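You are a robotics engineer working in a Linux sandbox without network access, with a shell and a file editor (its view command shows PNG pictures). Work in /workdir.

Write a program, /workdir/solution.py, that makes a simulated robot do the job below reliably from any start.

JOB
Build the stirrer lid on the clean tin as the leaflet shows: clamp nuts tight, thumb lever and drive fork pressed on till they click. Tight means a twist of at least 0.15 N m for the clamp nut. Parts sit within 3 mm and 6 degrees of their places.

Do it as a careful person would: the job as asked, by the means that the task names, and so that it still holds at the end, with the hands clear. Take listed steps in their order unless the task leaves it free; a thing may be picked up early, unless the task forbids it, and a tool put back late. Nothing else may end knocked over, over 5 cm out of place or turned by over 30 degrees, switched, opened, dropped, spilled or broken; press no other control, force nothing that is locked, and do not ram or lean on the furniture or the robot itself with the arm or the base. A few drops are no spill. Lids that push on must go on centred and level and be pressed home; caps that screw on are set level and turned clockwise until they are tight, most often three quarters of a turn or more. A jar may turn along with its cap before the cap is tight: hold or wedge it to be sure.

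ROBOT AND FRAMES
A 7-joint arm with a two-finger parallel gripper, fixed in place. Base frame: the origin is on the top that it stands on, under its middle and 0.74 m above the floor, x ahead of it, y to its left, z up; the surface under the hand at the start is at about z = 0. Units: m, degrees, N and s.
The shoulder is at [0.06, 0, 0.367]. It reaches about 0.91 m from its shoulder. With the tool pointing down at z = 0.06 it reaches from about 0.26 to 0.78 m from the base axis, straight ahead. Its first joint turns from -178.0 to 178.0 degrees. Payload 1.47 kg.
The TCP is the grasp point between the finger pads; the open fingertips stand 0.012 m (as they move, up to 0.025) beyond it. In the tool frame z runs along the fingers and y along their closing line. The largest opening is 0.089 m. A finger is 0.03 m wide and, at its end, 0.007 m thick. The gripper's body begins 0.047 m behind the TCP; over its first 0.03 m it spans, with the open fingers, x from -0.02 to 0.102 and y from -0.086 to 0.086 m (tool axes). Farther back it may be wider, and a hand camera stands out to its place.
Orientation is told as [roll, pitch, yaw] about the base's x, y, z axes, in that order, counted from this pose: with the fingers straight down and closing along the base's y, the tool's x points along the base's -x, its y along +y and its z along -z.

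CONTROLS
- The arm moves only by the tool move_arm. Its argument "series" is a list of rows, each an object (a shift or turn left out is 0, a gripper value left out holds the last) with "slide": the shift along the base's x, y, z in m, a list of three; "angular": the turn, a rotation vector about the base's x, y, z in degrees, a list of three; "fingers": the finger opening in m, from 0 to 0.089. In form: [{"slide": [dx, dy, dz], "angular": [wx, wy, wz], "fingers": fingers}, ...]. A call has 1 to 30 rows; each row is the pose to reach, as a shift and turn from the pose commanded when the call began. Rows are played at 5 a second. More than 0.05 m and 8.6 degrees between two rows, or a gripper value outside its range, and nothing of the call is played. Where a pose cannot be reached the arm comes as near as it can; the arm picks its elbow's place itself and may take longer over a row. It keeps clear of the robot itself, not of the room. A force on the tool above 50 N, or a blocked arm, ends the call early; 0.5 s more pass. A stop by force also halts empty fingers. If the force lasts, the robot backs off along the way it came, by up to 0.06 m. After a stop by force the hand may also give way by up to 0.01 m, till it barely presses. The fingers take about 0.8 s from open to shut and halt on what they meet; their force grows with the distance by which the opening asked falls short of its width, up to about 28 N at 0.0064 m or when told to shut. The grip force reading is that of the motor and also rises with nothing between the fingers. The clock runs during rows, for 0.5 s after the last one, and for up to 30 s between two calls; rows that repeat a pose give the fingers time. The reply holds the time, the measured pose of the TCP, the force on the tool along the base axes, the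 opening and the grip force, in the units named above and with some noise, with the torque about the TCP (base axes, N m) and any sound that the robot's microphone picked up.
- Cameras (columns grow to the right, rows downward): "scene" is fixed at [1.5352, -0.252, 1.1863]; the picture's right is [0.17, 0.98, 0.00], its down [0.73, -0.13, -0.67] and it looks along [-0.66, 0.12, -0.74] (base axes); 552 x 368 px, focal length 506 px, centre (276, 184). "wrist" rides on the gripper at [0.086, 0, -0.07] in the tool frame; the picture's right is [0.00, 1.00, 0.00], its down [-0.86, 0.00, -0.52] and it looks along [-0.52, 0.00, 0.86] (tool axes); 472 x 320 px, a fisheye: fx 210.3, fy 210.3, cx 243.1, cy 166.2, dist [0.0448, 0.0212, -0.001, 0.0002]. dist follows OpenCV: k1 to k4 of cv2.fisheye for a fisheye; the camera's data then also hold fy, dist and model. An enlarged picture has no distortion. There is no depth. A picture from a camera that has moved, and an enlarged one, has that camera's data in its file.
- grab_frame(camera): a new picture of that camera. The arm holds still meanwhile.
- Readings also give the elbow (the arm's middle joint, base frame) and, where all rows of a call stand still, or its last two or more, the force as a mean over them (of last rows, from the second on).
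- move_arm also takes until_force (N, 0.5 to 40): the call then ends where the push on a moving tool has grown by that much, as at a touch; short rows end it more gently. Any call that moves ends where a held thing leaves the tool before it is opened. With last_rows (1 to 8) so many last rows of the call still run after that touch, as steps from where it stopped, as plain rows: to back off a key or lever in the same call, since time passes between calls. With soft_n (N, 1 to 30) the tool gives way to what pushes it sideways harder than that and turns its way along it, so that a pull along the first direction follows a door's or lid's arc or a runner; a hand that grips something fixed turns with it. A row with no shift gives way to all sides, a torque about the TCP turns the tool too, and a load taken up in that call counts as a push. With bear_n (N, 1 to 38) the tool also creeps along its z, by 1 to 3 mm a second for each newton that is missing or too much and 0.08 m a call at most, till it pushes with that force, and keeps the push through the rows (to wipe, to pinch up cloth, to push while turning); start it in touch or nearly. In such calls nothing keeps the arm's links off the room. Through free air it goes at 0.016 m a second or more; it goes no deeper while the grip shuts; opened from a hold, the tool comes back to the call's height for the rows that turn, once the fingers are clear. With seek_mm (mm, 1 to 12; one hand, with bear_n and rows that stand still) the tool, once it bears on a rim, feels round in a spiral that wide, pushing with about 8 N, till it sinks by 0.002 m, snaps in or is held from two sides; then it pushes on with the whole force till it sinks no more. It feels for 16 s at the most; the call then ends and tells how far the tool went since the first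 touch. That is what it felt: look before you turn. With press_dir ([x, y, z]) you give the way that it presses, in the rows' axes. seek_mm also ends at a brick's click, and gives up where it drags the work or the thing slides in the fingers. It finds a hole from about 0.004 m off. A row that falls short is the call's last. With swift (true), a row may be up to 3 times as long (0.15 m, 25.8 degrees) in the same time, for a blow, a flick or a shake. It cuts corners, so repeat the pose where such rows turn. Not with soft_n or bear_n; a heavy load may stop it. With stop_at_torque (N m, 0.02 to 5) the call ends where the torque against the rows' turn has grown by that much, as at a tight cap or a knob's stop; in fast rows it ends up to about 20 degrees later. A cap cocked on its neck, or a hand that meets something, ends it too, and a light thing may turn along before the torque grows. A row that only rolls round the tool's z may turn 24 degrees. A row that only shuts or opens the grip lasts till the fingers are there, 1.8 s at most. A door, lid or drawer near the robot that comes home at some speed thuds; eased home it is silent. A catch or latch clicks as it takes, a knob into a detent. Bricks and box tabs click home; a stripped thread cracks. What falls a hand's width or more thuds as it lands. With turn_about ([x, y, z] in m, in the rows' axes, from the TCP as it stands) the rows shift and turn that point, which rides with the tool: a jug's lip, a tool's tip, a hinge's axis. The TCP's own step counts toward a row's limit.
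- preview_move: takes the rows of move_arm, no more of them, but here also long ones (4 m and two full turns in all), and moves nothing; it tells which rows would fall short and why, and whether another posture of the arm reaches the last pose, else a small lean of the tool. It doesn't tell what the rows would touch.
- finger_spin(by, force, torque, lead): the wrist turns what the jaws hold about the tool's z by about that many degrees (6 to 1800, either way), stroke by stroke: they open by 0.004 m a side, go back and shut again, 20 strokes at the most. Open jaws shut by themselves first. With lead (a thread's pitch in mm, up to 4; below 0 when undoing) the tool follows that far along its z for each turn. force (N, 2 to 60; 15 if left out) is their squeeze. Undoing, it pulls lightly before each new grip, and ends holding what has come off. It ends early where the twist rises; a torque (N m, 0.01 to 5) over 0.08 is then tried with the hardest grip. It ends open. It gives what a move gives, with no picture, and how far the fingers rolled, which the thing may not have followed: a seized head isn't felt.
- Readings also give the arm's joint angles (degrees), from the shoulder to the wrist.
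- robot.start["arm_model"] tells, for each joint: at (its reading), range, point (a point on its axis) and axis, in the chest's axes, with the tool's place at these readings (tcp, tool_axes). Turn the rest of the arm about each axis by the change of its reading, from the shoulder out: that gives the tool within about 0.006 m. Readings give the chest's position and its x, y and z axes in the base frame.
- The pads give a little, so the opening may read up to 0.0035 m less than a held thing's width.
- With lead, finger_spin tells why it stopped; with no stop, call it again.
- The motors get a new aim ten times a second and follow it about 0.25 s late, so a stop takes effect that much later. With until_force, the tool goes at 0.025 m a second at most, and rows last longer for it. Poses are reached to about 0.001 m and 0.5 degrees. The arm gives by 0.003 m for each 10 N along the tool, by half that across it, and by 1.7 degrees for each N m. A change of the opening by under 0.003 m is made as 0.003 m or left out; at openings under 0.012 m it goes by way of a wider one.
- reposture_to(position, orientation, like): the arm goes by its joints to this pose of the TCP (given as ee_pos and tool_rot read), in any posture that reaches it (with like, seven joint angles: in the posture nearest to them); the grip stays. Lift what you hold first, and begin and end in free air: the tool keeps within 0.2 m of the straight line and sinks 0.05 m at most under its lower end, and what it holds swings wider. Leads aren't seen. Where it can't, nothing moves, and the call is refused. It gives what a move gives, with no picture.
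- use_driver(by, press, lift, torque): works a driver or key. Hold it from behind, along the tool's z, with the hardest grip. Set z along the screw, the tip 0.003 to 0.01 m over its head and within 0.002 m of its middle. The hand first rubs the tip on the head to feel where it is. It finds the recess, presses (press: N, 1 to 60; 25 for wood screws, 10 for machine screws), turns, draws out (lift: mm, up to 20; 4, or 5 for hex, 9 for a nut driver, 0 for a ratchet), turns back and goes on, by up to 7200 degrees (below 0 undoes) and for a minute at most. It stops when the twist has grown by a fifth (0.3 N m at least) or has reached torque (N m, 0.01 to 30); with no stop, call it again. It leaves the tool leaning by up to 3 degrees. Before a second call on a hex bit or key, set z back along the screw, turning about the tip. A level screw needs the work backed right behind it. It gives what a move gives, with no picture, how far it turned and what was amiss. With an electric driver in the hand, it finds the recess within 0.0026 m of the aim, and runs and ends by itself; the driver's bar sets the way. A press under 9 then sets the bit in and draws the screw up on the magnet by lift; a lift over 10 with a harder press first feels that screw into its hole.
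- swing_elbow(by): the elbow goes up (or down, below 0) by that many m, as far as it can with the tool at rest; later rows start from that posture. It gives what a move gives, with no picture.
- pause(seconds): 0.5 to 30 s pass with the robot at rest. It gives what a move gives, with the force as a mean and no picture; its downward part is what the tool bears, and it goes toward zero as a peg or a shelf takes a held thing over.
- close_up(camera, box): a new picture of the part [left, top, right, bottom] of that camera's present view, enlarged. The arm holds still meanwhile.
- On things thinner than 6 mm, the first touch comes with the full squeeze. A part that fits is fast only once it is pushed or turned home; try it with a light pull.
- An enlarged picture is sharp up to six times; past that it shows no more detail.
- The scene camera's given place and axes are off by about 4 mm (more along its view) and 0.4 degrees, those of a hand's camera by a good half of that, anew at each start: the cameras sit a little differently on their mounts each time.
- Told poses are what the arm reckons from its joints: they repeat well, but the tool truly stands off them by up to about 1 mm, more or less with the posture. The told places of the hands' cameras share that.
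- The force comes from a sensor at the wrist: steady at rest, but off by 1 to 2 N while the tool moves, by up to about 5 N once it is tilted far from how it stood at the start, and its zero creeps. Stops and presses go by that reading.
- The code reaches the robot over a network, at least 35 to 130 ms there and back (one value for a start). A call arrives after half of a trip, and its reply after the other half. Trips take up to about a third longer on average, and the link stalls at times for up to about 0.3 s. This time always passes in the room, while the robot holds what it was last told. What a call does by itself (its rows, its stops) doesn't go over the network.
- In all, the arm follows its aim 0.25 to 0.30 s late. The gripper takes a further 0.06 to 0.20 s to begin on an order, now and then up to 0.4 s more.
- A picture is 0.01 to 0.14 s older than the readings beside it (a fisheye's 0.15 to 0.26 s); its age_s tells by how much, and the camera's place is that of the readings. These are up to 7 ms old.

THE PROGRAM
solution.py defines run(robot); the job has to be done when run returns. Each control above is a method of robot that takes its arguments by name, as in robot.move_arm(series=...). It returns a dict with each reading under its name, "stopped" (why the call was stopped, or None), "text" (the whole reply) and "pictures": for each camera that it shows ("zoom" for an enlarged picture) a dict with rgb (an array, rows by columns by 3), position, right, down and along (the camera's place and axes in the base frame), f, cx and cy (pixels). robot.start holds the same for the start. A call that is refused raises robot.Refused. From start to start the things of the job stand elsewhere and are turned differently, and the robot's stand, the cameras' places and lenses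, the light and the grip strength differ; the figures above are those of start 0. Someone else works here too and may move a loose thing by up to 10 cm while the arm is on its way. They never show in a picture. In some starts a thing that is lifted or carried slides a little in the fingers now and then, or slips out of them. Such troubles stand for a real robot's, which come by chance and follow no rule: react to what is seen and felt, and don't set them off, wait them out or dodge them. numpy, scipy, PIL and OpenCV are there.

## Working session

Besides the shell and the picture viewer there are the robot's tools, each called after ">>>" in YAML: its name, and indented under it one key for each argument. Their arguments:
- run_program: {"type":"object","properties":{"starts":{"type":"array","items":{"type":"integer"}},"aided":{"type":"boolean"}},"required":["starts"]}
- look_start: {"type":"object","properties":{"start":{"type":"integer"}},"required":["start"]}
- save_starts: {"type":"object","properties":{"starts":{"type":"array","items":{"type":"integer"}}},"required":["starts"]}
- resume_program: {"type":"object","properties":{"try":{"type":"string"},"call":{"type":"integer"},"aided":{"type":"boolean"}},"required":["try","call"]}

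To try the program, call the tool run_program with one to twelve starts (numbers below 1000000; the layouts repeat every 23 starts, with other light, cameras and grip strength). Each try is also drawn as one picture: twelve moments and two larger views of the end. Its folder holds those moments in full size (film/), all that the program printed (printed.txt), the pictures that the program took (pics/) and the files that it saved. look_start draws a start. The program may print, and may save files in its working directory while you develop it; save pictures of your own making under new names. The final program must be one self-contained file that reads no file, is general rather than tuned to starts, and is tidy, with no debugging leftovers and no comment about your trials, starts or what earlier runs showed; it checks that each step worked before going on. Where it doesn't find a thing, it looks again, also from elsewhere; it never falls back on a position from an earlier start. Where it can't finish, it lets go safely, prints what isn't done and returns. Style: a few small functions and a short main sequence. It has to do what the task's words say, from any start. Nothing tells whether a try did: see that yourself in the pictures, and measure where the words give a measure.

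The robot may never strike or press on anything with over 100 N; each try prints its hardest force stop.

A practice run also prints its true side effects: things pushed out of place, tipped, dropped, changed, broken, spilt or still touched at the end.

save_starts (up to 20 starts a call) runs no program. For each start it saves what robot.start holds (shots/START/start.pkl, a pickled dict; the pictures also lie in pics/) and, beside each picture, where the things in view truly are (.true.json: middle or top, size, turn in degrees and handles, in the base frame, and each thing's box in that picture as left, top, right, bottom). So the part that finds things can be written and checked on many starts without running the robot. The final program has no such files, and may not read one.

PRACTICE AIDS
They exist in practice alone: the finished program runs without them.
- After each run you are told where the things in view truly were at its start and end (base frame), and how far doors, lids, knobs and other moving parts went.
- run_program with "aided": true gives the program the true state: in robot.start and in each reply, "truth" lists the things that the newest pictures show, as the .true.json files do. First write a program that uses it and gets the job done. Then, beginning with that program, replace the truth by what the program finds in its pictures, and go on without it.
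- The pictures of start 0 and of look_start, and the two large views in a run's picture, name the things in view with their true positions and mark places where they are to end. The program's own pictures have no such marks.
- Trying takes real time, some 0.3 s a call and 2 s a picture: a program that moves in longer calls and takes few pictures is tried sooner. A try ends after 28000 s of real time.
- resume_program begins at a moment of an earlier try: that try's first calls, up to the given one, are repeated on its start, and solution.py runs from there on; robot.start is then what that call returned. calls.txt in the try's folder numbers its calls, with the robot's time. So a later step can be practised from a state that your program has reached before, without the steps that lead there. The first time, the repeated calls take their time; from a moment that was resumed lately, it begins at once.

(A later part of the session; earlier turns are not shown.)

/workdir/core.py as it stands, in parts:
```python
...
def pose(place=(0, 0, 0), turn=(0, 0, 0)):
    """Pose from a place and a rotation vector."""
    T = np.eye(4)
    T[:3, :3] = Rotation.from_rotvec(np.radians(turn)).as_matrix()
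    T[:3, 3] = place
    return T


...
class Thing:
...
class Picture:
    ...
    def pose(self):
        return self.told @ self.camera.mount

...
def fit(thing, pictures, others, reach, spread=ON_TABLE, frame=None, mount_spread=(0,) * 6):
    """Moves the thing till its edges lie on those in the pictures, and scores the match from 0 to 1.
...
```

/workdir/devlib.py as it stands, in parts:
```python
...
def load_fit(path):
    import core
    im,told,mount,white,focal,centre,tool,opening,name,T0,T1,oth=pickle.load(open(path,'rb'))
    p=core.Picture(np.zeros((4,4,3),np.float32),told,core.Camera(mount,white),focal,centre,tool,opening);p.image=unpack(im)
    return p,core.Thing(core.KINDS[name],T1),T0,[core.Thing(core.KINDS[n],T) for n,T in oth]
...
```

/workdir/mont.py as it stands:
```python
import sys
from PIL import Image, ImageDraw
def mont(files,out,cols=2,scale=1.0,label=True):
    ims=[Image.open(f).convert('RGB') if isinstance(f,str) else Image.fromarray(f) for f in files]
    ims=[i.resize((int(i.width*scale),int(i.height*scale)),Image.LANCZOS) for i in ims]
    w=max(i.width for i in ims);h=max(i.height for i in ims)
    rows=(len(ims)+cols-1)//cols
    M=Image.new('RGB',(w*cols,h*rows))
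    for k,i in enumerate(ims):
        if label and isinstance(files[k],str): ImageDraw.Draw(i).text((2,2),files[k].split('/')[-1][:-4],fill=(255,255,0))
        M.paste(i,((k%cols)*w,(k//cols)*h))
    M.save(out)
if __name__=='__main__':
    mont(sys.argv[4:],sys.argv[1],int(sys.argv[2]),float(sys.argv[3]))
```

```bash
cd /workdir && cat src/g_job.py
```

```text
# ---------------------------------------------------------------- handling

FIRM = 1.5, 1, 0.1, 0.5, 1, 0.7  # how far off a thing may sit in the hand: level along the pads, across them, and upward
SLID = 0.15, 1, 5, 0.5, 5, 0.7
ON_TIN = 1, 1, 0.3, 0.1, 0.1, 0.7


def close_on(bench, thing, move):
    """Looks at the thing from close by and shuts the fingers on it."""
    arm, planned, pictures, bench.grasp = bench.arm, thing.middle, [], move.grasp
    bench.travel(raised(thing.pose @ move.grasp, 45), move.width + 2 * GAP)
    for height, reach in [(26, 5), (8, 2)]:
        pictures.append(bench.picture(thing.points, 10))
        if fit(thing, pictures, bench.things, reach, (20, 20, 0.5, 0.2, 0.2, 20)) < SURE:
            bench.lose(thing, "is not where it was")
        if norm(thing.middle - planned) > 4:
            raise Setback(f"the {thing.kind.name} has shifted")
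        bench.move(raised(thing.pose @ move.grasp, height), 10)
    if bench.move(thing.pose @ move.grasp, 2, touch=5):
        bench.lose(thing, "cannot be reached as it seemed")
    arm.grip(0)
    bench.width = move.width


def take(bench, thing, move):
    """Grips the thing and lifts it a little."""
    arm = bench.arm
    close_on(bench, thing, move)
    if abs(arm.opening + 1 - move.width) > 3:
        arm.grip(move.width + 2 * GAP)
        bench.lose(thing, "was missed by the grip")
    bench.held, bench.hold = thing, inv(move.grasp)
    bench.check()
    see_hold(bench, bench.picture(thing.points, 10), carried=False)
    bench.move(raised(arm.aim, 25), 6)


def see_hold(bench, picture, carried=True):
    """Measures how the thing sits in the hand. A carried one may have slid down or swung."""
    thing, tool = bench.held, bench.arm.pose
    pinch = pose(carry(tool, Z * 18), Z * np.degrees(np.arctan2(-tool[0, 1], tool[1, 1])))
    slips = [pinch @ pose(-drop * Z, swing * Y) @ inv(pinch) @ thing.pose for drop in (0, -4, 4, 8, 13) for swing in (0, -8, 8)]
    fit(thing, [picture], bench.things, 3, FIRM, pinch)
    if carried and (slid := best_fit(thing, slips, [picture], bench.things, SLID, pinch)).score > max(thing.score + 0.045, SURE):
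        say("SLID", p6(inv(pinch) @ slid.pose @ inv(thing.pose) @ pinch), round(slid.score, 2))
        thing.pose = slid.pose
    bench.hold = inv(tool) @ thing.pose


def release(bench):
    bench.held = None
    bench.arm.grip(bench.width + 2 * GAP - 1)
    bench.move(raised(bench.arm.aim, 30), 8)


def set_down(bench, end):
    """Leaves the held thing on the table, or lets it go over it."""
    thing = bench.held
    bench.travel(raised(end @ inv(bench.hold), 25))
    see_hold(bench, bench.picture(thing.points, 10))
    bench.move(raised(end @ inv(bench.hold), 5), 10)
    bench.move(raised(end @ inv(bench.hold), -3), 0.7, touch=3)
    thing.pose = end
    release(bench)
    if thing.points[:, 2].min() > 1:
        bench.forget(thing)


def drag(bench, thing):
    """Pulls a thing out of a place where it cannot be gripped properly; it may turn on the way."""
    move = drag_move(bench.model, bench.table, bench.things, thing)
    if not move:
        bench.lose(thing, "cannot be gripped")
    close_on(bench, thing, move)
    bench.move(raised(move.end @ move.grasp, 1), 5, touch=8)
    thing.pose = bench.arm.pose @ inv(move.grasp)
    release(bench)
    bench.forget(thing)


def parking(bench, thing, relief):
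    """The poses in which a thing can be left out of the way, and their costs."""
    ends, costs = stations(free_spots(bench.model, bench.table, relief, thing), relief, thing.kind.shape, thing.kind.rests)
    if not len(ends):
        raise Setback(f"there is no room for the {thing.kind.name}")
    return ends, costs


def put_away(bench):
    """Leaves the held thing on a free spot, rather not where the hand has just met trouble."""
    thing, relief = bench.held, Relief(bench.without(bench.held))
    ends, costs = parking(bench, thing, relief)
    tools, widths = ends @ inv(bench.hold), np.full(len(ends), bench.width)
    costs = costs + rough_cost(bench.model, tools, widths) + 5 * (norm(ends[:, :3, 3] - thing.middle, axis=1) < 50)
    best = np.argsort(costs)[:100]
    costs = costs[best] + close_cost(bench.model, relief, tools[best], widths[best], {})
    set_down(bench, ends[best[costs.argmin()]])


# ---------------------------------------------------------------- the job

@dataclass
class Step:
    """A part goes to its place on the seat. Entry and stop are the heights over that place at which it begins to engage,
    and down to which it slides under a light push; the finish brings it home from there."""
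    part: str
    seat: str
    place: np.ndarray
    entry: float
    stop: float = 0
    finish: object = None
    push: float = 4
    fastens: object = None  # the step of the part that this one holds down

    def goals(self, bench):
        """The poses that the part may have in the end."""
        fold = KINDS[self.part].fold
        return np.array([bench.all(self.seat)[0].pose @ self.place @ turned(Z, 360 * k / fold) for k in range(fold)])

    def goal(self, bench, like):
        return min(self.goals(bench), key=lambda T: norm(T[:3, :3] - like[:3, :3]))

    def height(self, bench, thing):
        """How high the thing is over the place."""
        return thing.pose[2, 3] - self.goals(bench)[0, 2, 3]

    def skew(self, bench):
        """How far the mounted part is turned on its seat."""
        like = self.mounted(bench).pose
        return turn_of(inv(self.goal(bench, like)) @ like)[2]

    def mounted(self, bench):
        """The part that has been put there, if any."""
        place = self.goals(bench)[0, :2, 3]
        return next((thing for thing in bench.all(self.part) if not thing.loose and norm(thing.pose[:2, 3] - place) < 15), None)


def make_room(bench, step):
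    """Moves away the loose things that the hand could hardly get at once this part is in its place."""
    placed = Thing(KINDS[step.part], step.goals(bench)[0])
    for thing in bench.things:
        if thing.loose and thing.kind.pinches and thing.kind is not placed.kind and Relief([placed]).under(thing.points, 68).any():
            later, grasps = Relief([*bench.things, placed]), grasps_of(thing.kind)
            chance = best_move(bench.model, (later, later), grasps, thing.pose, thing.pose[None], [0])
            if not chance or chance.cost > 6:
                if move := best_move(bench.model, (Relief(bench.things), later), grasps, thing.pose, *parking(bench, thing, later)):
                    take(bench, thing, move)
                    set_down(bench, move.end)


def fetch(bench, step):
    """Gets a loose part into the hand so that it can go to its place; tells the pose it is to have there."""
    kind, goals = KINDS[step.part], step.goals(bench)
    poses, widths, costs = grasps_of(kind)
    costs = costs + sum(2.0 * (np.sum(poses[:, :3, :3] * T[:3, :3], (1, 2)) > 2.95) for T in bench.shunned)
    fitting = (poses[:, 2, 2] < -0.999) & (norm(poses[:, :2, 3], axis=1) < 0.5) | (step.part != "nut")
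    for tries in range(9):
        while len(bench.all(step.part)) < kind.count:
            bench.find(kind)
        plans = [(next_move(bench.model, bench.table, bench.things, thing, goals, (poses, widths, costs), fitting, tries), thing)
                 for thing in bench.all(step.part) if thing.loose]
        move, thing = min(plans, key=lambda plan: plan[0].cost if plan[0] else np.inf)
        if not move:
            drag(bench, thing)
            continue
        take(bench, thing, move)
        if np.abs(goals - move.end).sum((1, 2)).min() == 0:
            return move.end
        set_down(bench, move.end)
    raise Setback(f"the {step.part} does not come upright")


def line_up(bench, step, like):
    """Brings the held part just over its place by sight, with a first look from the side."""
    thing, seat, relief, pictures = bench.held, bench.all(step.seat)[0], Relief(bench.without(bench.held)), []

    def over(height, aside=0):
        return raised(step.goal(bench, like), step.entry + height) @ inv(bench.hold) @ pose(aside * Y)

    lift = 25 + max(8 - bench.room(relief, np.array([over(25, aside) for aside in (0, 12, 25)])).min(), 0)
    bench.travel(over(lift, 25))
    for height in (lift, 10, 3):
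        wanted = carry(step.goal(bench, like), thing.kind.shape.points)
        around = seat.points[norm(seat.points - wanted.mean(0), axis=1) < 40]
        pictures.append(bench.picture(np.vstack([thing.points, wanted, around]), 8))
        fit(seat, pictures, bench.things, 2, ON_TIN)
        see_hold(bench, pictures[-1])
        if relief.room(carry(over(-step.entry + step.stop), PALM_SKIN), 2) < 0:
            raise Setback(f"the {step.part} has swung in the fingers")
        bench.move(over(height), 10)


def lower(bench, step):
    """Lowers the held part by feel as far as a light push takes it."""
    arm, free = bench.arm, bench.arm.force[2]

    def way_left():
        return step.height(bench, bench.held) - step.stop

    for _ in range(3):
        bench.move(raised(arm.aim, -way_left() - 4), 1.2, touch=step.push)
        say("height", round(way_left(), 1))
        if (before := way_left()) < 1.2:
            return
        bench.check(arm.feel())
        say("felt", round(way_left(), 1), r1((inv(step.goal(bench, bench.held.pose)) @ bench.held.pose)[:2, 3]))
        if norm((bench.held.pose - step.goals(bench)[0])[:2, 3]) > 7:
            raise Setback(f"the {step.part} has slipped past its place")
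        if way_left() < 2.5:
            return
        if way_left() > before - 1.5:
            break
    bench.move(raised(arm.aim, 2))
    if arm.force[2] > free - 1.2:
        raise Setback(f"the {step.part} does not go in")
    bench.move(raised(arm.aim, -2))  # it pulls at its seat, so it has caught


def see_lid(bench, pictures):
    """Measures anew where the lid sits in its play on the tin; what is mounted on it has gone along."""
    lid = bench.all("lid")[0]
    seen = best_fit(lid, [pose(1.5 * way) @ lid.pose for way in (0 * X, X, Y, -X, -Y)], pictures, bench.things, ON_TIN)
    say("  lid", p6(inv(lid.pose) @ seen.pose), round(seen.score, 2))
    for thing in filter(None, [step.mounted(bench) for step in STEPS if step.seat == "lid"]):
        thing.pose = seen.pose @ inv(lid.pose) @ thing.pose
    lid.pose = seen.pose


def see_neighbours(bench, step, pictures):
    """Measures anew what may have moved in this step: the seal, and the clamp under a nut."""
    if step is not SEALING and SEALING.mounted(bench):
        fit(SEALING.mounted(bench), pictures, bench.things, 2, MOUNTED)
    if step.fastens:
        clamp, goal = step.fastens.mounted(bench), step.fastens.goals(bench)[0]
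        seen = best_fit(clamp, [goal @ turned(Z, yaw) for yaw in (-5, 0, 5)], pictures, bench.things, (1, 1, 0.5, 0.5, 0.5, 8))
        clamp.pose = seen.pose if seen.score > SURE else clamp.pose
        say("SKEW", round(step.fastens.skew(bench), 1), round(seen.score, 2))


def look_at_build(bench, toward):
    """Pictures of all that is on the tin, from two sides that have a view of a point."""
    top = raised(bench.all("jig")[0].pose, 160)
    points = np.vstack([toward, carry(top, 65 * np.array([X, Y, -X, -Y, Z / 2]) - 20 * Z)])
    return bench.two_pictures(points, (top[:3, 3] + toward[toward[:, 2].argmax()]) / 2, 175, 515)


def inspect(bench, step):
    """Looks at the mounted part, in doubt more than once; tells how high it stands over its place."""
    thing = step.mounted(bench)
    for _ in range(3):
        pictures = look_at_build(bench, thing.points)
        if step.seat == "lid":
            see_lid(bench, pictures)
        goal = step.goal(bench, thing.pose)
        seen = best_fit(thing, [thing.pose, *(raised(goal, h) for h in {0, 3, step.stop, step.entry})], pictures, bench.things, MOUNTED)
        shift, turn = (inv(goal) @ seen.pose)[:3, 3], turn_of(inv(goal) @ seen.pose) * (1, 1, thing.kind.fold != ROUND)
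        say("INSPECT", step.part, r1(shift), r1(turn), round(seen.score, 2))
        if seen.score > SURE and norm(shift[:2]) < 2.7 and norm(turn) < 5.8 and shift[2] < step.stop + 3:
            thing.pose = goal @ pose(shift, turn * Z)
            watch(bench, pictures)
            see_neighbours(bench, step, pictures)
            return shift[2]
    if thing.fast:
        return step.height(bench, thing)
    if seen.score <= SURE:
        bench.lose(thing, "is not seen in its place")
    thing.pose, thing.loose = seen.pose, True
    raise Setback(f"the {step.part} does not sit right")


def upright_tool(bench, frame, opening):
    """The easier of the two upright tool poses that have the fingertips at the frame and close along its y."""
    tools = np.array([frame @ pose(Z * fingertip(opening), Z * angle) @ DOWN for angle in (0, 180)])
    joints, reached = bench.model.postures(tools)
    return tools[np.argmin(np.abs(joints[:, 6]) + 9 * ~reached)]


def press(bench, step, top, opening=0, yaw=90, down_to=0):
    """Pushes straight down on the part's top with the fingertips, harder and harder, till it clicks or is that far down."""
    arm, thing = bench.arm, step.mounted(bench)
    home = upright_tool(bench, step.goals(bench)[0] @ pose(Z * top, Z * yaw), opening)
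    bench.travel(raised(home, step.height(bench, thing) + 22), opening)
    free, clicks = arm.force, arm.clicks
    bench.move(raised(home, down_to - 3), 2, touch=4)
    while arm.clicks == clicks and (push := arm.force - free)[2] < 39:
        before = (arm.pose - home)[:3, 3]
        stopped = arm.line(pose((0.1 * push - 0.25 * before) * (1, 1, 0) - 2 * Z) @ arm.aim, 1)
        height = (arm.pose - home)[2, 3]
        say("push", r1((arm.pose - home)[:3, 3]), r1(arm.force - free))
        if stopped or height < (down_to or -4) or (opening and before[2] - 0.4 < height < 1.2):
            break
    thing.pose = raised(step.goal(bench, thing.pose), max((arm.pose - home)[2, 3], 0))
    arm.line(raised(pose((arm.pose - home)[:3, 3]) @ home, 1), 1.5)
    if opening:
        arm.grip(opening + 6)
    bench.move(raised(arm.aim, 45))


def press_seal(bench, step):
    """Shut fingertips keep the seal level till the shaft is nearly through it; the rest goes astride the shaft."""
    if step.height(bench, step.mounted(bench)) > 26:
        press(bench, step, 14, down_to=25)
    press(bench, step, 14, opening=12.5, yaw=0)
    step.mounted(bench).fast = True


def click_on(bench, step, top):
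    """Presses the part on unless it has clicked already; one that will not click is to be set on afresh."""
    thing = step.mounted(bench)
    for _ in range(2):
        if not bench.arm.clicks:
            press(bench, step, top)
    thing.fast, thing.loose = bench.arm.clicks > 0, bench.arm.clicks == 0
    if thing.loose:
        raise Setback(f"the {step.part} does not click")


def square(bench, step):
    """Sets a clamp straight on its stud by a pinch at its outer end."""
    tool = upright_tool(bench, step.goals(bench)[0] @ pose((28, 0, 4.5)), 16)
    bench.travel(raised(tool, 15), 27)
    if not bench.move(tool, 2, touch=5):
        bench.arm.grip(0)
        bench.arm.grip(27)
    bench.move(raised(bench.arm.aim, 30), 8)


def screw(bench, step):
    """Runs the nut down stroke by stroke on a straight clamp, and then tightens it in small steps."""
    arm, nut = bench.arm, step.mounted(bench)
    if abs(step.fastens.skew(bench)) > 2:
        square(bench, step.fastens)
    tool = pose(np.r_[step.goals(bench)[0, :2, 3], nut.pose[2, 3] + 18.5 + FINGERTIP]) @ DOWN
    tool = tool @ turned(Z, -150 - np.degrees(bench.model.postures(tool)[0][0, 6]))
    bench.travel(raised(tool, 20), 29)
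    if bench.move(tool, 2, touch=5):
        raise Setback("the hand met the nut")
    idle, twists = [], []
    while len(idle) < 13:
        idle.append(arm.reply["ft_torque"][2])
        arm.grip(0)
        if arm.opening < 17:
            arm.grip(29)
            bench.lose(nut, "is not on its stud")
        if arm.roll(280, 0.8, stop_at_torque=0.1):
            break
        arm.grip(29)
        arm.roll(-280, step=23.5)
    while len(twists) < 9 and np.sum(np.array(twists) > 0.19) < 2:
        arm.roll(4, step=2)
        twists.append(arm.reply["ft_torque"][2] - np.mean(idle))
    say("twists", len(idle), r1(np.array(twists) * 100))
    arm.grip(29)
    bench.move(raised(arm.aim, 30), 8)
    if np.sort(twists)[-2:].mean() < 0.16:
        nut.fast, nut.loose = max(twists) >= 0.07, max(twists) < 0.07
        raise Setback("the nut is not tight")
    nut.pose = step.goal(bench, nut.pose)


MOUNTED = 2, 2, 3, 2, 2, 4
SEALING = Step("seal", "lid", pose(Z * 32.5), 38, 34, press_seal, push=8)
CLAMPING = [Step("clamp", "lid", T @ pose((44, 0, 14.8)), 22.2) for T in STUDS]
STEPS = [Step("paddle", "jig", pose(Z * 12), 120),
         Step("lid", "jig", pose(Z * 124.5), 70),
         SEALING,
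         *CLAMPING,
         *[Step("nut", "lid", clamp.place @ pose(Z * 12), 10.2, 6, screw, fastens=clamp) for clamp in CLAMPING],
         Step("slide", "lid", pose((-45.6, 0, 20)), 4.5),
         Step("spring", "lid", pose((61.9, 0, 25.5)), 10),
         Step("lever", "lid", pose((30, 0, 44)), 9, 1.5, partial(click_on, top=11.5)),
         Step("fork", "lid", pose(Z * 59.5), 11.5, 1.5, partial(click_on, top=18.9))]


def build(bench, step):
    """Does what is still to do of one step, and checks it."""
    if not step.mounted(bench):
        if step.part == "lid":
            make_room(bench, step)
        line_up(bench, step, fetch(bench, step))
        lower(bench, step)
        bench.held.loose, bench.held.fast = False, step.part == "nut" or bench.arm.clicks > 0
        release(bench)
    height, thing = inspect(bench, step), step.mounted(bench)
    if step.finish:
        step.finish(bench, step)
        height = inspect(bench, step)
    if height > 2.3:
        thing.loose = not thing.fast
        raise Setback(f"the {step.part} stands too high")
    if step.fastens and abs(step.fastens.skew(bench)) > 4.5:
        raise Setback("the clamp has turned under its nut")
    if (seal := SEALING.mounted(bench)) and SEALING.height(bench, seal) > 1.3 and step.part != "fork":
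        press_seal(bench, SEALING)


def persist(bench, step):
    """Tries a step again after each setback, with another grasp if there is one."""
    bench.shunned, bench.arm.clicks = [], 0
    for _ in range(8):
        try:
            if bench.held:
                put_away(bench)
            return build(bench, step)
        except Setback as setback:
            print(f"Trying again: {setback}.")
            say("SETBACK", setback)
            bench.shunned.append(bench.grasp)
    raise DeadEnd(f"the {step.part} does not come to its place")


def withdraw(bench):
    """Leaves what the hand may still hold on the table, and takes the hand away."""
    with suppress(Setback):
        if bench.held:
            put_away(bench)
    with suppress(Setback):
        if bench.held:
            bench.move(raised(bench.arm.aim, -bench.held.points[:, 2].min() - 3), 2, touch=3)
            release(bench)
        bench.travel(bench.lookout(*LOOKOUTS[0][:2], 28))


def run(robot):
    bench, left = Bench(robot), list(STEPS)
    try:
        bench.survey()
        while left:
            persist(bench, left[0])
            left.pop(0)
    except Exception as trouble:
        print(f"Giving up: {trouble}. Not done: {', '.join(step.part for step in left)}.")
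    withdraw(bench)
```

```bash
cd /workdir && cat build.py dev_runs/h.py devlib.py sh.py ed.py; cat ev.py lg.py; ls runs | tail -20
```

```text
import sys,glob
s=''.join(open(f).read() for f in sorted(glob.glob('/workdir/src/*.py')))
open('/workdir/core.py','w').write(s)
if len(sys.argv)>1:
    s+='\n\n'+open('/workdir/dev_runs/h.py').read()+'def run(robot):\n'+''.join('    '+l+'\n' for l in '\n'.join(sys.argv[1:]).split('\n'))
open('/workdir/solution.py','w').write(s)
# ---- dev harness
import pickle, time, os, traceback
class Proxy:
    def __init__(s, r, n=0): s.r, s.n, s.start, s.Refused = r, n, r.start, r.Refused
    def __getattr__(s, k):
        f = getattr(s.r, k)
        def g(**kw):
            s.n += 1
            rep = f(**kw)
            LOG.write(f"{s.n} {k} {({a: b for a, b in kw.items() if a not in ('series', 'like', 'position', 'orientation', 'box')})} rows={len(kw.get('series', []))} "
                      + ' '.join(f"{a}={np.round(np.array(rep[a]) * m, 2).tolist()}" for a, m in [('t', 1), ('ee_pos', 1000), ('tool_rot', 1), ('ft_force', 1), ('mean force', 1), ('ft_torque', 1), ('width', 1000), ('gripper_force', 1)] if a in rep and k != 'close_up')
                      + (f" STOP {rep['stopped']}" if rep.get('stopped') else '') + (' SOUND ' + str(rep['sound']) if rep.get('sound') else '') + '\n'); LOG.flush()
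            if k in ('finger_spin',) or 'seek_mm' in kw or (rep.get('stopped') and 'until_force' not in kw): say('STOP', (rep['stopped'] or '')[:110])
            if 'heard' in rep: say('SOUND', {a: rep[a] for a in set(rep) - KEYS if 'joints allow' not in a and 'stopped in' not in a})
            return rep
        return g
KEYS = {'text', 'pictures', 'truth', 'joint angles', 'elbow', 'chest position', 'chest axes', 'stopped', 't', 'ee_pos', 'tool_rot', 'ft_force', 'mean force', 'ft_torque', 'width', 'gripper_force'}
LOG = open('log.txt', 'w'); DET = open('detail.txt', 'w'); PX = [None]; T0 = time.time()
def say(*a):
    DET.write(f"[{PX[0].n}] " + ' '.join(map(str, a)) + '\n'); DET.flush()
def pack(im): return cv2.imencode('.png', np.nan_to_num(np.clip((im - (2, -2, -2)) * 63.5 + .5, 1, 255)).astype(np.uint8))[1].tobytes()
def r1(v): return np.round(np.array(v, float), 1).tolist()
def p6(T): return r1(T[:3, 3]) + r1(turn_of(T))
def dump(b, name):
    pickle.dump(dict(things=[(t.kind.name, t.pose, t.score, t.loose, t.fast) for t in b.things[1:]], table=b.table, mount=b.arm.camera.mount, white=b.arm.camera.white, n=PX[0].n,
                     start={k: v for k, v in b.arm.robot.start.items()}), open(name, 'wb'))
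def restore(robot, path):
    d = pickle.load(open(path, 'rb')); now = robot.start
    PX[0] = px = Proxy(robot, d['n']); px.start = d['start']
    b = Bench(px); b.arm.wait(); b.arm.aim = b.arm.pose
    b.things += [Thing(KINDS[n], *a) for n, *a in d['things']]; b.table = d['table']; b.arm.camera.mount, b.arm.camera.white = d['mount'], d['white']
    return b
_fit = fit; QUIET = [0]
def fit(thing, pictures, others, reach, *a, **k):
    T = thing.pose; m = thing.middle; s = _fit(thing, pictures, others, reach, *a, **k)
    if not QUIET[0]:
        ax = a[1][:3, :3] if len(a) > 1 else np.eye(3)
        say(f"  fit {thing.kind.name} n{len(pictures)} s{s:.2f} d{r1((thing.middle - m) @ ax)} r{r1(turn_of(thing.pose @ inv(T)) @ ax)} at{r1(thing.middle)}" + (' hand' if len(a) > 1 else ''))
        if len(pictures) < 4:
            p = pictures[-1]
            pickle.dump((pack(p.image), p.told, p.camera.mount, p.camera.white, p.focal, p.centre, p.tool, p.opening, thing.kind.name, T, thing.pose, [(t.kind.name, t.pose) for t in others[1:] if t is not thing]),
                        open(f'f{PX[0].n:04d}_{thing.kind.name.split()[-1]}.pkl', 'wb'))
    return s
_search = search
def search(*a, **k):
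    QUIET[0] += 1; f = _search(*a, **k); QUIET[0] -= 1
    say('  search', a[0].name, [(round(float(t.score), 2), r1(t.middle), r1(t.pose[2, :3])) for t in f])
    if k.get('fallen'): pickle.dump(([(pack(p.image), p.told, p.camera.mount, p.camera.white, p.focal, p.centre, p.tool, p.opening) for p in a[1]], a[0].name, [(t.kind.name, t.pose) for t in a[2][1:]], a[3], [t.pose for t in f]), open(f's{PX[0].n:04d}.pkl', 'wb'))
    return f
_best_fit = best_fit
def best_fit(*a, **k):
    QUIET[0] += 1; f = _best_fit(*a, **k); QUIET[0] -= 1
    return f
_next_move = next_move
def next_move(model, table, things, thing, *a, **k):
    m = _next_move(model, table, things, thing, *a, **k); t = lambda T: round(np.degrees(np.arccos(np.clip(-T[2, 2], -1, 1))) * np.sign(T[2, 0] + 1e-9))
    say('  plan', thing.kind.name, r1(thing.middle), m and f"c{m.cost:.1f} w{m.width:.0f} t{t(thing.pose @ m.grasp)}/{t(m.end @ m.grasp)} to{r1(m.end[:3, 3])} at{r1(carry(inv(m.grasp), thing.kind.shape.middle))}"); return m
_line = Arm.line
def _l(s, goal, step=30., **o):
    r = _line(s, goal, step, **o)
    if o or norm((s.pose - goal)[:3, 3]) > .6: say(f"  line {o.get('until_force', '')} left{r1(s.pose[:3, 3] - goal[:3, 3])} f{r1(s.force)} w{s.opening:.1f} {(r or '')[:30]} {s.reply.get('sound') or ''}")
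    return r
Arm.line = _l
_grip = Arm.grip
def _g(s, o):
    _grip(s, o); say(f"  grip {o:.1f} -> {s.opening:.1f} {s.reply['gripper_force']}N f{r1(s.force)}")
Arm.grip = _g
def watch(b, pictures):
    QUIET[0] += 1; out = []
    for s in STEPS[2:]:
        if b.all('lid') and not b.all('lid')[0].loose and (t := s.mounted(b)):
            u = _best_fit(t, [t.pose], pictures, b.things, MOUNTED); o = inv(s.goal(b, u.pose)) @ u.pose
            out.append(f"{s.part[:3]}({norm(o[:2, 3]):.1f} z{o[2, 3]:.1f}" + (f" y{turn_of(o)[2]:.0f}" if t.kind.fold < 9 else '') + f" s{u.score * 10:.0f})")
    QUIET[0] -= 1; say('WATCH', *out)
def begin(robot):
    PX[0] = Proxy(robot); b = Bench(PX[0]); b.survey(); say('mount', p6(b.arm.camera.mount)); dump(b, 'st0.pkl'); print('survey', PX[0].n, round(time.time() - T0)); return b
def steps(b, first, last, go_on=False):
    for k in range(first, last):
        say('STEP', k, STEPS[k].part)
        try: persist(b, STEPS[k])
        except Exception as e:
            print('step', k, 'failed', repr(e), PX[0].n); say(traceback.format_exc())
            if go_on and k > 1: continue
            return
        dump(b, f'st{k + 1}.pkl'); t = [t for t in b.things if t.kind.name == STEPS[k].part and not t.loose]
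        G = b.all(STEPS[k].seat)[0].pose @ STEPS[k].place; t = min(t, key=lambda t: norm(t.pose[:3, 3] - G[:3, 3]))
        say('DONE', k, STEPS[k].part, f'{time.time() - T0:.0f}s', p6(inv(G) @ t.pose))
    withdraw(b); print('done', PX[0].n, round(time.time() - T0))
def with_drops(b, ks):
    """practice only: lets the part fall once in each of these steps"""
    rng = np.random.default_rng(int(1e4 * abs(sum(b.arm.robot.start["pictures"]["scene"]["position"])))); G = globals(); _take = G['take']; _persist = G['persist']; due = [0]
    def take(bench, thing, move):
        _take(bench, thing, move)
        if due[0] and thing.kind.name == due[0]:
            due[0] = 0; a = bench.arm; T = raised(a.aim, rng.uniform(30, 90)); w = rng.uniform(0, 6.28)
            bench.move(T); T = pose(T[:3, 3], rng.uniform(0, 30) * np.array([np.cos(w), np.sin(w), 0])) @ pose(-T[:3, 3]) @ T
            if thing.kind.shape.radius < 50 and bench.room(Relief(bench.without(thing)), T[None])[0] > 20: bench.move(T)
            say('DROP', thing.kind.name, r1(thing.middle)); a.grip(bench.width + 10); a.grip(0); a.wait(1); bench.check()
    def persist(bench, step):
        due[0] = step.part if [s is step for s in STEPS].index(True) in ks else 0
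        _persist(bench, step)
    G['take'], G['persist'] = take, persist
def skew_test(b):
    st = STEPS[10]; say('SKEWTEST'); yaw = 7 if b.arm.robot.start["pictures"]["scene"]["position"][2] * 1e4 % 2 < 1 else -7
    tool = upright_tool(b, st.fastens.goals(b)[0] @ turned(Z, yaw) @ pose((28, 0, 4.5)), 16)
    b.travel(raised(tool, 15), 31)
    if not b.move(tool, 2, touch=5): b.arm.grip(0); b.arm.wait(); say('pinch', yaw, r1(b.arm.force), b.arm.reply['ft_torque']); b.arm.grip(31)
    b.move(raised(b.arm.aim, 30), 8)
import pickle,json,glob,time,sys
import numpy as np
from mont import mont
def rgb(logim,g=.8): return (255*np.clip((np.exp(np.nan_to_num(logim.astype(np.float32)))-12)/255,0,1)**g).astype(np.uint8)
NAMES={'stirrer paddle':'paddle','stirrer lid':'lid','shaft seal':'seal','rim clamp':'clamp','pouring slide':'slide','lever spring':'spring','clamp nut':'nut','thumb lever':'lever','drive fork':'fork','clamp rest':'rest','leaflet':'leaflet'}
def truth(s):
    L=[]
    for f in sorted(glob.glob(f'/workdir/shots/{s}/pics/*.true.json')):
        for t in json.load(open(f))['things']:
            if not any(t['centre']==u['centre'] for u in L): L.append(t)
    return [(NAMES.get(t['name'],t['name']),np.array(t['centre'])*1000,t['yaw']) for t in L]
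import cv2
def load_over(s):
    import core
    mount=core.Camera()
    return [core.Picture(a[0].astype(np.float32),a[1],mount,*a[3:]) for a in pickle.load(open(f'/workdir/runs/008_start{s}/over.pkl','rb'))]
def draw(p,things,k=1,g=.8,col=(0,255,0)):
    import core
    im=cv2.resize(rgb(logs(p),g),None,fx=k,fy=k,interpolation=cv2.INTER_CUBIC)
    for t in things:
        P,_=core.seen_edges(t,p,things)
        for u in (p.project(core.carry(t.pose,P))+.5)*k-.5: cv2.circle(im,tuple(np.round(u*16).astype(int)),10,col,-1,cv2.LINE_AA,4)
    return im
def yaw(T): return np.degrees(np.arctan2(T[1,0],T[0,0]))

def logs(p):
    m,a,b=np.moveaxis(p.image,-1,0);G=m-(a-b)/3
    return np.dstack([G+a,G,G-b])
def unpack(im):
    if not isinstance(im,bytes): return im.astype(np.float32)
    a=cv2.imdecode(np.frombuffer(im,np.uint8),1).astype(np.float32);a[a==0]=np.nan
    return a/np.float32(63.5)+np.float32((2,-2,-2))
def load_fit(path):
    import core
    im,told,mount,white,focal,centre,tool,opening,name,T0,T1,oth=pickle.load(open(path,'rb'))
    p=core.Picture(np.zeros((4,4,3),np.float32),told,core.Camera(mount,white),focal,centre,tool,opening);p.image=unpack(im)
    return p,core.Thing(core.KINDS[name],T1),T0,[core.Thing(core.KINDS[n],T) for n,T in oth]
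def show(paths,out='/workdir/tmp/a.png',size=520,cols=3,edges=True,g=.65):
    import core
    ims=[]
    for f in paths:
        p,t,T0,oth=load_fit(f);k=size/max(p.image.shape[:2])
        im=cv2.resize(rgb(logs(p),g),None,fx=k,fy=k,interpolation=cv2.INTER_AREA if k<1 else cv2.INTER_CUBIC)
        if edges:
            P,_=core.seen_edges(t,p,oth)
            for u in (p.project(core.carry(t.pose,P))+.5)*k-.5: cv2.circle(im,tuple(np.round(u*16).astype(int)),10,(0,255,0),-1,cv2.LINE_AA,4)
        c=np.zeros((size,size,3),np.uint8);c[:im.shape[0],:im.shape[1]]=im[:size,:size];cv2.putText(c,f.split('/')[-1][:-4],(4,14),0,.5,(255,255,0));ims.append(c)
    while len(ims)%cols:ims.append(ims[0]*0)
    cv2.imwrite(out,np.vstack([np.hstack(ims[i:i+cols]) for i in range(0,len(ims),cols)])[...,::-1])

def offline(path,joints=None):
    import core
    d=pickle.load(open(path,'rb'))
    class R: start=d['start']
    b=core.Bench(R);b.things+=[core.Thing(core.KINDS[n],*a) for n,*a in d['things']];b.table=d['table']
    if joints is not None:
        b.arm.joints=joints;b.arm.pose=b.arm.aim=b.model.forward(joints[None])[0][0]
    return b
def r1(v): return np.round(np.array(v, float), 1).tolist()
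from devlib import *
a=sys.argv[1:];d=glob.glob(f'runs/{a[0]}*')[0];raw='raw' in a;size=([int(x[1:]) for x in a if x[0]=='@'] or [520])[0]
F=[sorted(glob.glob(f'{d}/f{int(x.split(":")[0]):04d}_{(x+":").split(":")[1]}*'))[0] for x in a[1:] if x[0].isdigit()]
show(F,edges=not raw,size=size,cols=min(len(F),1600//size))
def sub(f,*pairs):
    p='/workdir/'+f;s=open(p).read()
    for a,b in zip(pairs[::2],pairs[1::2]):
        assert a in s,(f,a)
        s=s.replace(a,b)
    open(p,'w').write(s)
def between(f,a,b,new):
    p='/workdir/'+f;s=open(p).read();i=s.index(a);j=s.index(b,i+1) if b else len(s)
    open(p,'w').write(s[:i]+new+s[j:])
import sys,re,glob
d=glob.glob(f'runs/{sys.argv[1]}*')[0];lo,hi=(int(sys.argv[2]),int(sys.argv[3])) if len(sys.argv)>3 else (0,99999)
pat=sys.argv[4] if len(sys.argv)>4 else 'SLID|height|felt|SETBACK|SOUND|STEP|search|twists'
last=None
for l in open(d+'/detail.txt'):
    m=re.match(r'\[(\d+)\]\s+(.*)',l)
    if m and lo<=int(m[1])<=hi and re.search(pat,m[2]) and m[2]!=last:
        last=m[2];print(m[1],m[2].replace(', ',' ')[:170])
import sys,re,glob
d=glob.glob(f'runs/{sys.argv[1]}*')[0]
for l in open(d+'/log.txt'):
    if int(sys.argv[2])<=int(l.split()[0])<=int(sys.argv[3]) and 'close_up' not in l:
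        l=re.sub(r'ft_force=\[[^]]*\] mean force','f',l);l=re.sub(r'ft_torque=\[[^]]*\]|t=[\d.]+ |\{\} |ee_pos=|tool_rot=|gripper_force=|; the commanded.*','',l)
        print(l.strip().replace(', ',' ').replace('move_arm','m').replace('reposture_to','R').replace('width=','w')[:190])
023_start6
024_start7
025_start1
025_start10
025_start11
025_start23
025_start25
025_start26
025_start27
025_start28
025_start29
025_start7
025_start8
025_start9
026_start1
026_start25
026_start26
026_start28
026_start7
026_start9
```

```bash
cd /workdir && for s in 1 25 26 9 7; do echo "== $s"; grep -n -i -E "SETBACK|Trying|STEP|no way" runs/026_start$s/log.txt | head -60 | cut -c1-160 | grep -v -E "STEP [0-9]+ done" | tail -28; done
```

```text
== 1
== 25
== 26
== 9
== 7
```

```bash
cd /workdir && for s in 1 25 26 9 7 28; do echo "== $s"; grep -E "SETBACK|STOP" runs/026_start$s/detail.txt | grep -v -E "STOP (the torque|it |The torque)|sank|felt" | cut -c1-150 | grep -E "SETBACK"; done; grep -h "lever" runs/026_start1/detail.txt | grep -E "search|fit" | head -12 | cut -c1-170
```

```text
== 1
[123] SETBACK the nut has shifted
[413] SETBACK the clamp has shifted
[1073] SETBACK the spring has shifted
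[1148] SETBACK the lever does not go in
[1193] SETBACK the lever does not go in
[1238] SETBACK the lever does not go in
[1284] SETBACK the lever does not go in
[1329] SETBACK the lever does not go in
[1375] SETBACK the lever does not go in
[1420] SETBACK the lever does not go in
[1465] SETBACK the lever does not go in
== 25
[175] SETBACK the arm finds no way
[184] SETBACK the arm finds no way
[192] SETBACK the arm finds no way
[530] SETBACK the nut is not where it was
[933] SETBACK the nut has shifted
[1211] SETBACK the lever has slipped past its place
== 26
[186] SETBACK the arm finds no way
== 9
[77] SETBACK the paddle is not where it was
[108] SETBACK the paddle slipped out of the hand
[142] SETBACK the arm stopped: stopped in row 5: the force on the tool passed its limit at 50 N (the readings are from after the stop); the commanded 
[144] SETBACK the paddle slipped out of the hand
[509] SETBACK the nut has shifted
== 7
[122] SETBACK the nut is not where it was
[375] SETBACK the clamp slipped out of the hand
[594] SETBACK the nut slipped out of the hand
[761] SETBACK the nut is not where it was
[1530] SETBACK the fork does not go in
== 28
[32]   search lever [(0.36, [716.2, -241.8, 5.5], [0.0, 0.0, 1.0])]
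[69]   fit lever n5 s0.53 d[0.0, 1.0, -0.0] r[-0.0, -0.1, -0.6] at[716.2, -240.8, 5.5]
[1120]   fit lever n1 s0.56 d[-1.1, -0.1, 0.2] r[-0.0, 0.0, 0.1] at[715.2, -240.9, 5.7]
[1123]   fit lever n2 s0.65 d[-0.0, 0.1, 0.2] r[-0.0, -0.0, 0.0] at[715.2, -240.8, 5.9]
[1128]   fit lever n1 s0.73 d[0.1, 0.4, -0.0] r[-0.0, 0.1, 0.0] at[715.5, -241.3, 5.7] hand
[1138]   fit lever n1 s0.60 d[0.7, -0.2, -0.2] r[-0.0, 0.5, -0.2] at[433.0, 24.8, 208.6] hand
[1141]   fit lever n1 s0.64 d[0.4, 0.1, -0.2] r[-0.0, 0.4, 0.1] at[451.4, 42.2, 209.0] hand
[1144]   fit lever n1 s0.62 d[0.1, 0.0, -0.0] r[-0.0, 0.0, -0.1] at[451.9, 42.3, 193.7] hand
[1155]   fit lever n1 s0.73 d[0.3, -1.0, -0.0] r[0.0, 0.0, -0.2] at[561.2, 179.0, 30.8] hand
[1165]   fit lever n1 s0.56 d[0.9, 0.3, 0.2] r[-0.0, 0.0, 0.4] at[560.9, 180.3, 6.0]
[1168]   fit lever n2 s0.58 d[-0.0, -0.0, 0.3] r[0.0, -0.0, 0.0] at[560.9, 180.3, 6.3]
[1173]   fit lever n1 s0.70 d[-1.3, 0.6, 0.3] r[0.0, 0.7, -0.1] at[562.4, 179.6, 6.7] hand
```

```bash
cd /workdir && grep -h "search lever" runs/02[56]_start*/detail.txt | cut -c1-140 | head -30; ls runs/026_start1 | grep lever | head -40 | tr '\n' ' '
```

```text
[32]   search lever [(0.48, [716.6, -242.4, 5.3], [0.0, -0.0, 1.0])]
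[1229]   search lever []
[1259]   search lever [(0.61, [268.8, 154.0, 5.8], [-0.0, 0.0, 1.0])]
[1273]   search lever [(0.69, [268.5, 153.9, 5.7], [0.0, 0.0, 1.0])]
[32]   search lever [(0.74, [323.3, -44.8, 5.3], [-0.0, -0.0, 1.0])]
[32]   search lever [(0.71, [398.1, -124.1, 8.0], [-0.0, 0.0, 1.0])]
[32]   search lever [(0.61, [664.4, -334.1, 6.2], [-0.0, 0.0, 1.0])]
[6072]   search lever [(0.66, [714.8, -343.7, 4.4], [0.0, 0.0, 1.0])]
[32]   search lever [(0.7, [786.4, -40.0, 4.7], [0.0, -0.0, 1.0])]
[32]   search lever [(0.79, [529.8, -285.0, 6.1], [-0.0, 0.0, 1.0])]
[1816]   search lever [(0.71, [477.7, -291.6, 8.8], [-0.0, 1.0, 0.0])]
[1887]   search lever [(0.74, [401.1, -238.3, 5.4], [-0.0, -0.0, 1.0])]
[32]   search lever [(0.51, [401.8, -138.8, 5.7], [0.0, 0.0, 1.0])]
[32]   search lever [(0.33, [710.9, -324.5, 5.5], [0.0, 0.0, 1.0])]
[2903]   search lever [(0.58, [689.9, -250.9, 8.7], [-0.0, 1.0, 0.0])]
[2966]   search lever [(0.68, [641.1, -114.4, 5.0], [-0.0, -0.0, 1.0])]
[32]   search lever [(0.69, [511.5, -265.3, 6.9], [-0.0, 0.0, 1.0])]
[32]   search lever [(0.72, [394.8, -131.8, 5.7], [-0.0, 0.0, 1.0])]
[32]   search lever [(0.67, [329.1, -108.6, 7.8], [-0.0, -0.0, 1.0])]
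[32]   search lever [(0.36, [716.2, -241.8, 5.5], [0.0, 0.0, 1.0])]
[32]   search lever [(0.8, [786.1, -37.1, 5.1], [0.0, -0.0, 1.0])]
[32]   search lever [(0.7, [624.3, -379.3, 5.0], [0.0, 0.0, 1.0])]
[32]   search lever [(0.5, [402.2, -139.1, 5.5], [0.0, -0.0, 1.0])]
[32]   search lever [(0.7, [511.1, -265.0, 6.6], [-0.0, 0.0, 1.0])]
[32]   search lever [(0.7, [329.2, -108.3, 8.1], [-0.0, -0.0, 1.0])]
f1120_lever.pkl f1123_lever.pkl f1128_lever.pkl f1138_lever.pkl f1141_lever.pkl f1144_lever.pkl f1155_lever.pkl f1165_lever.pkl f1168_lever.pkl f1173_lever.pkl f1183_lever.pkl f1186_lever.pkl f1189_lever.pkl f1200_lever.pkl f1209_lever.pkl f1212_lever.pkl f1219_lever.pkl f1228_lever.pkl f1231_lever.pkl f1234_lever.pkl f1247_lever.pkl f1256_lever.pkl f1259_lever.pkl f1264_lever.pkl f1274_lever.pkl f1277_lever.pkl f1280_lever.pkl f1291_lever.pkl f1300_lever.pkl f1303_lever.pkl f1310_lever.pkl f1319_lever.pkl f1322_lever.pkl f1325_lever.pkl f1338_lever.pkl f1347_lever.pkl f1350_lever.pkl f1355_lever.pkl f1365_lever.pkl f1368_lever.pkl 
```

```bash
cd /workdir && python3 build.py && cat > t_flip.py <<'E'
from devlib import *
import core
from core import *
for d in sorted(glob.glob('runs/02[56]_start*')):
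    F=sorted(glob.glob(d+'/f*_lever.pkl'))
    out=[]
    for f in F[:4]:
        p,t,T0,oth=load_fit(f)
        if abs(t.pose[2,2])<.9: continue
        m=t.kind.shape.middle
        flip=t.pose@pose(m,Z*180)@pose(-m)
        r=[]
        for T in (t.pose,flip):
            u=Thing(t.kind,T); s=fit(u,[p],oth,3); r.append(s)
        out.append(f"{f.split('/')[-1][1:5]}:{r[0]:.2f}/{r[1]:.2f}")
    print(d,*out)
E
./py t_flip.py; ./py sh.py 026_start1 1120:lever 1123:lever 1128:lever @520
```

```text
runs/025_start1 1127:0.57/0.52 1206:0.00/0.00 1278:0.81/0.73 1281:0.82/0.75
runs/025_start10
runs/025_start11 1045:0.79/0.72
runs/025_start23 6046:0.77/0.70 6105:0.79/0.71 6180:0.69/0.54 6256:0.70/0.59
runs/025_start25
runs/025_start26
runs/025_start27 1893:0.78/0.68
runs/025_start28
runs/025_start29 2875:0.80/0.70
runs/025_start7 1054:0.78/0.72
runs/025_start8 1034:0.78/0.69 1037:0.79/0.70
runs/025_start9
runs/026_start1 1120:0.57/0.53 1123:0.68/0.60 1128:0.73/0.68 1138:0.63/0.75
runs/026_start25 1184:0.79/0.65 1187:0.80/0.68 1192:0.74/0.67 1202:0.75/0.64
runs/026_start26 1056:0.80/0.69 1059:0.81/0.71 1064:0.75/0.69 1074:0.72/0.60
runs/026_start28 1065:0.38/0.39 1068:0.40/0.39 1073:0.74/0.58 1084:0.71/0.58
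runs/026_start7 1320:0.79/0.71 1323:0.79/0.73 1328:0.77/0.71 1337:0.75/0.67
runs/026_start9 1159:0.79/0.68 1162:0.79/0.70 1167:0.73/0.67 1177:0.69/0.64
```

View /workdir/tmp/a.png

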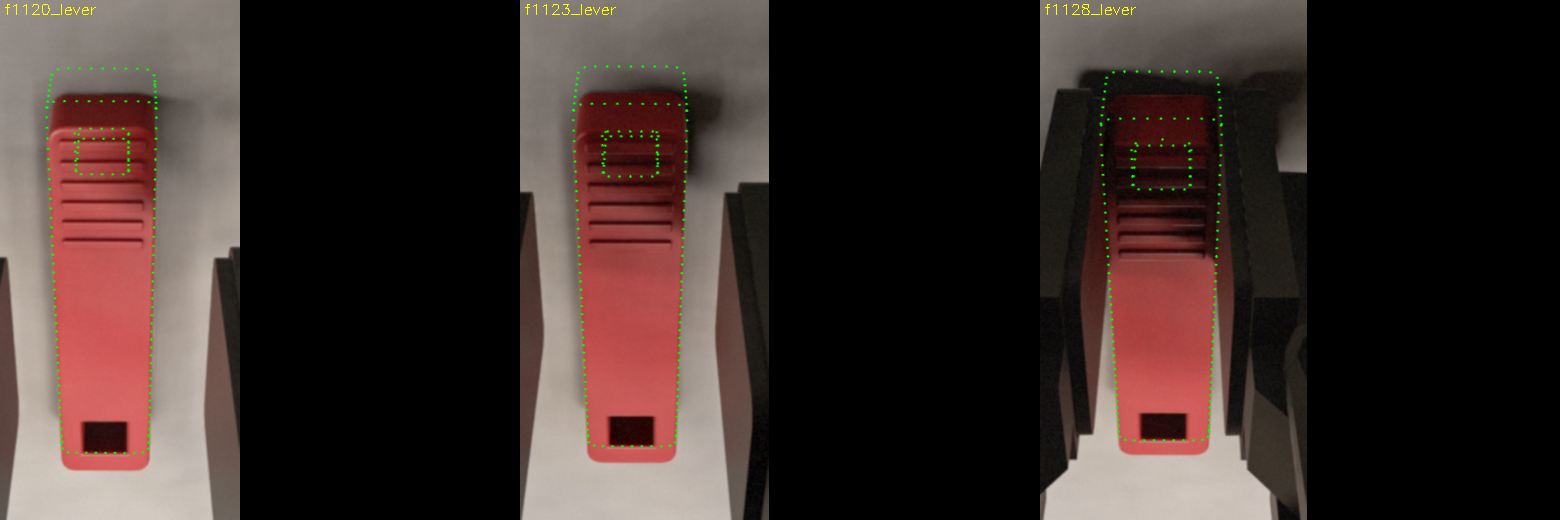

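```bash
cd /workdir && ./py sh.py 026_start28 1065:lever 1068:lever 1073:lever @520; python3 ev.py 026_start28 1060 1100 'lever|SETB|plan' | head -20
```

```text
1065 fit lever n1 s0.38 d[1.5 -1.1 -0.0] r[0.0 -0.0 3.7] at[403.4 -140.3 5.4]
1068 fit lever n2 s0.40 d[0.1 0.3 0.1] r[0.0 -0.0 -0.0] at[403.5 -140.0 5.5]
1073 fit lever n1 s0.73 d[-0.1 -0.6 0.0] r[0.0 0.0 0.3] at[403.2 -140.4 5.5] hand
1084 fit lever n1 s0.70 d[0.4 0.5 0.1] r[-0.0 0.2 -0.0] at[543.1 -10.6 209.5] hand
1087 fit lever n1 s0.73 d[0.1 0.3 0.0] r[-0.0 0.0 -0.1] at[524.5 -27.4 209.6] hand
1090 fit lever n1 s0.70 d[-0.1 -0.2 0.2] r[-0.0 0.4 -0.0] at[524.2 -27.4 194.4] hand
```

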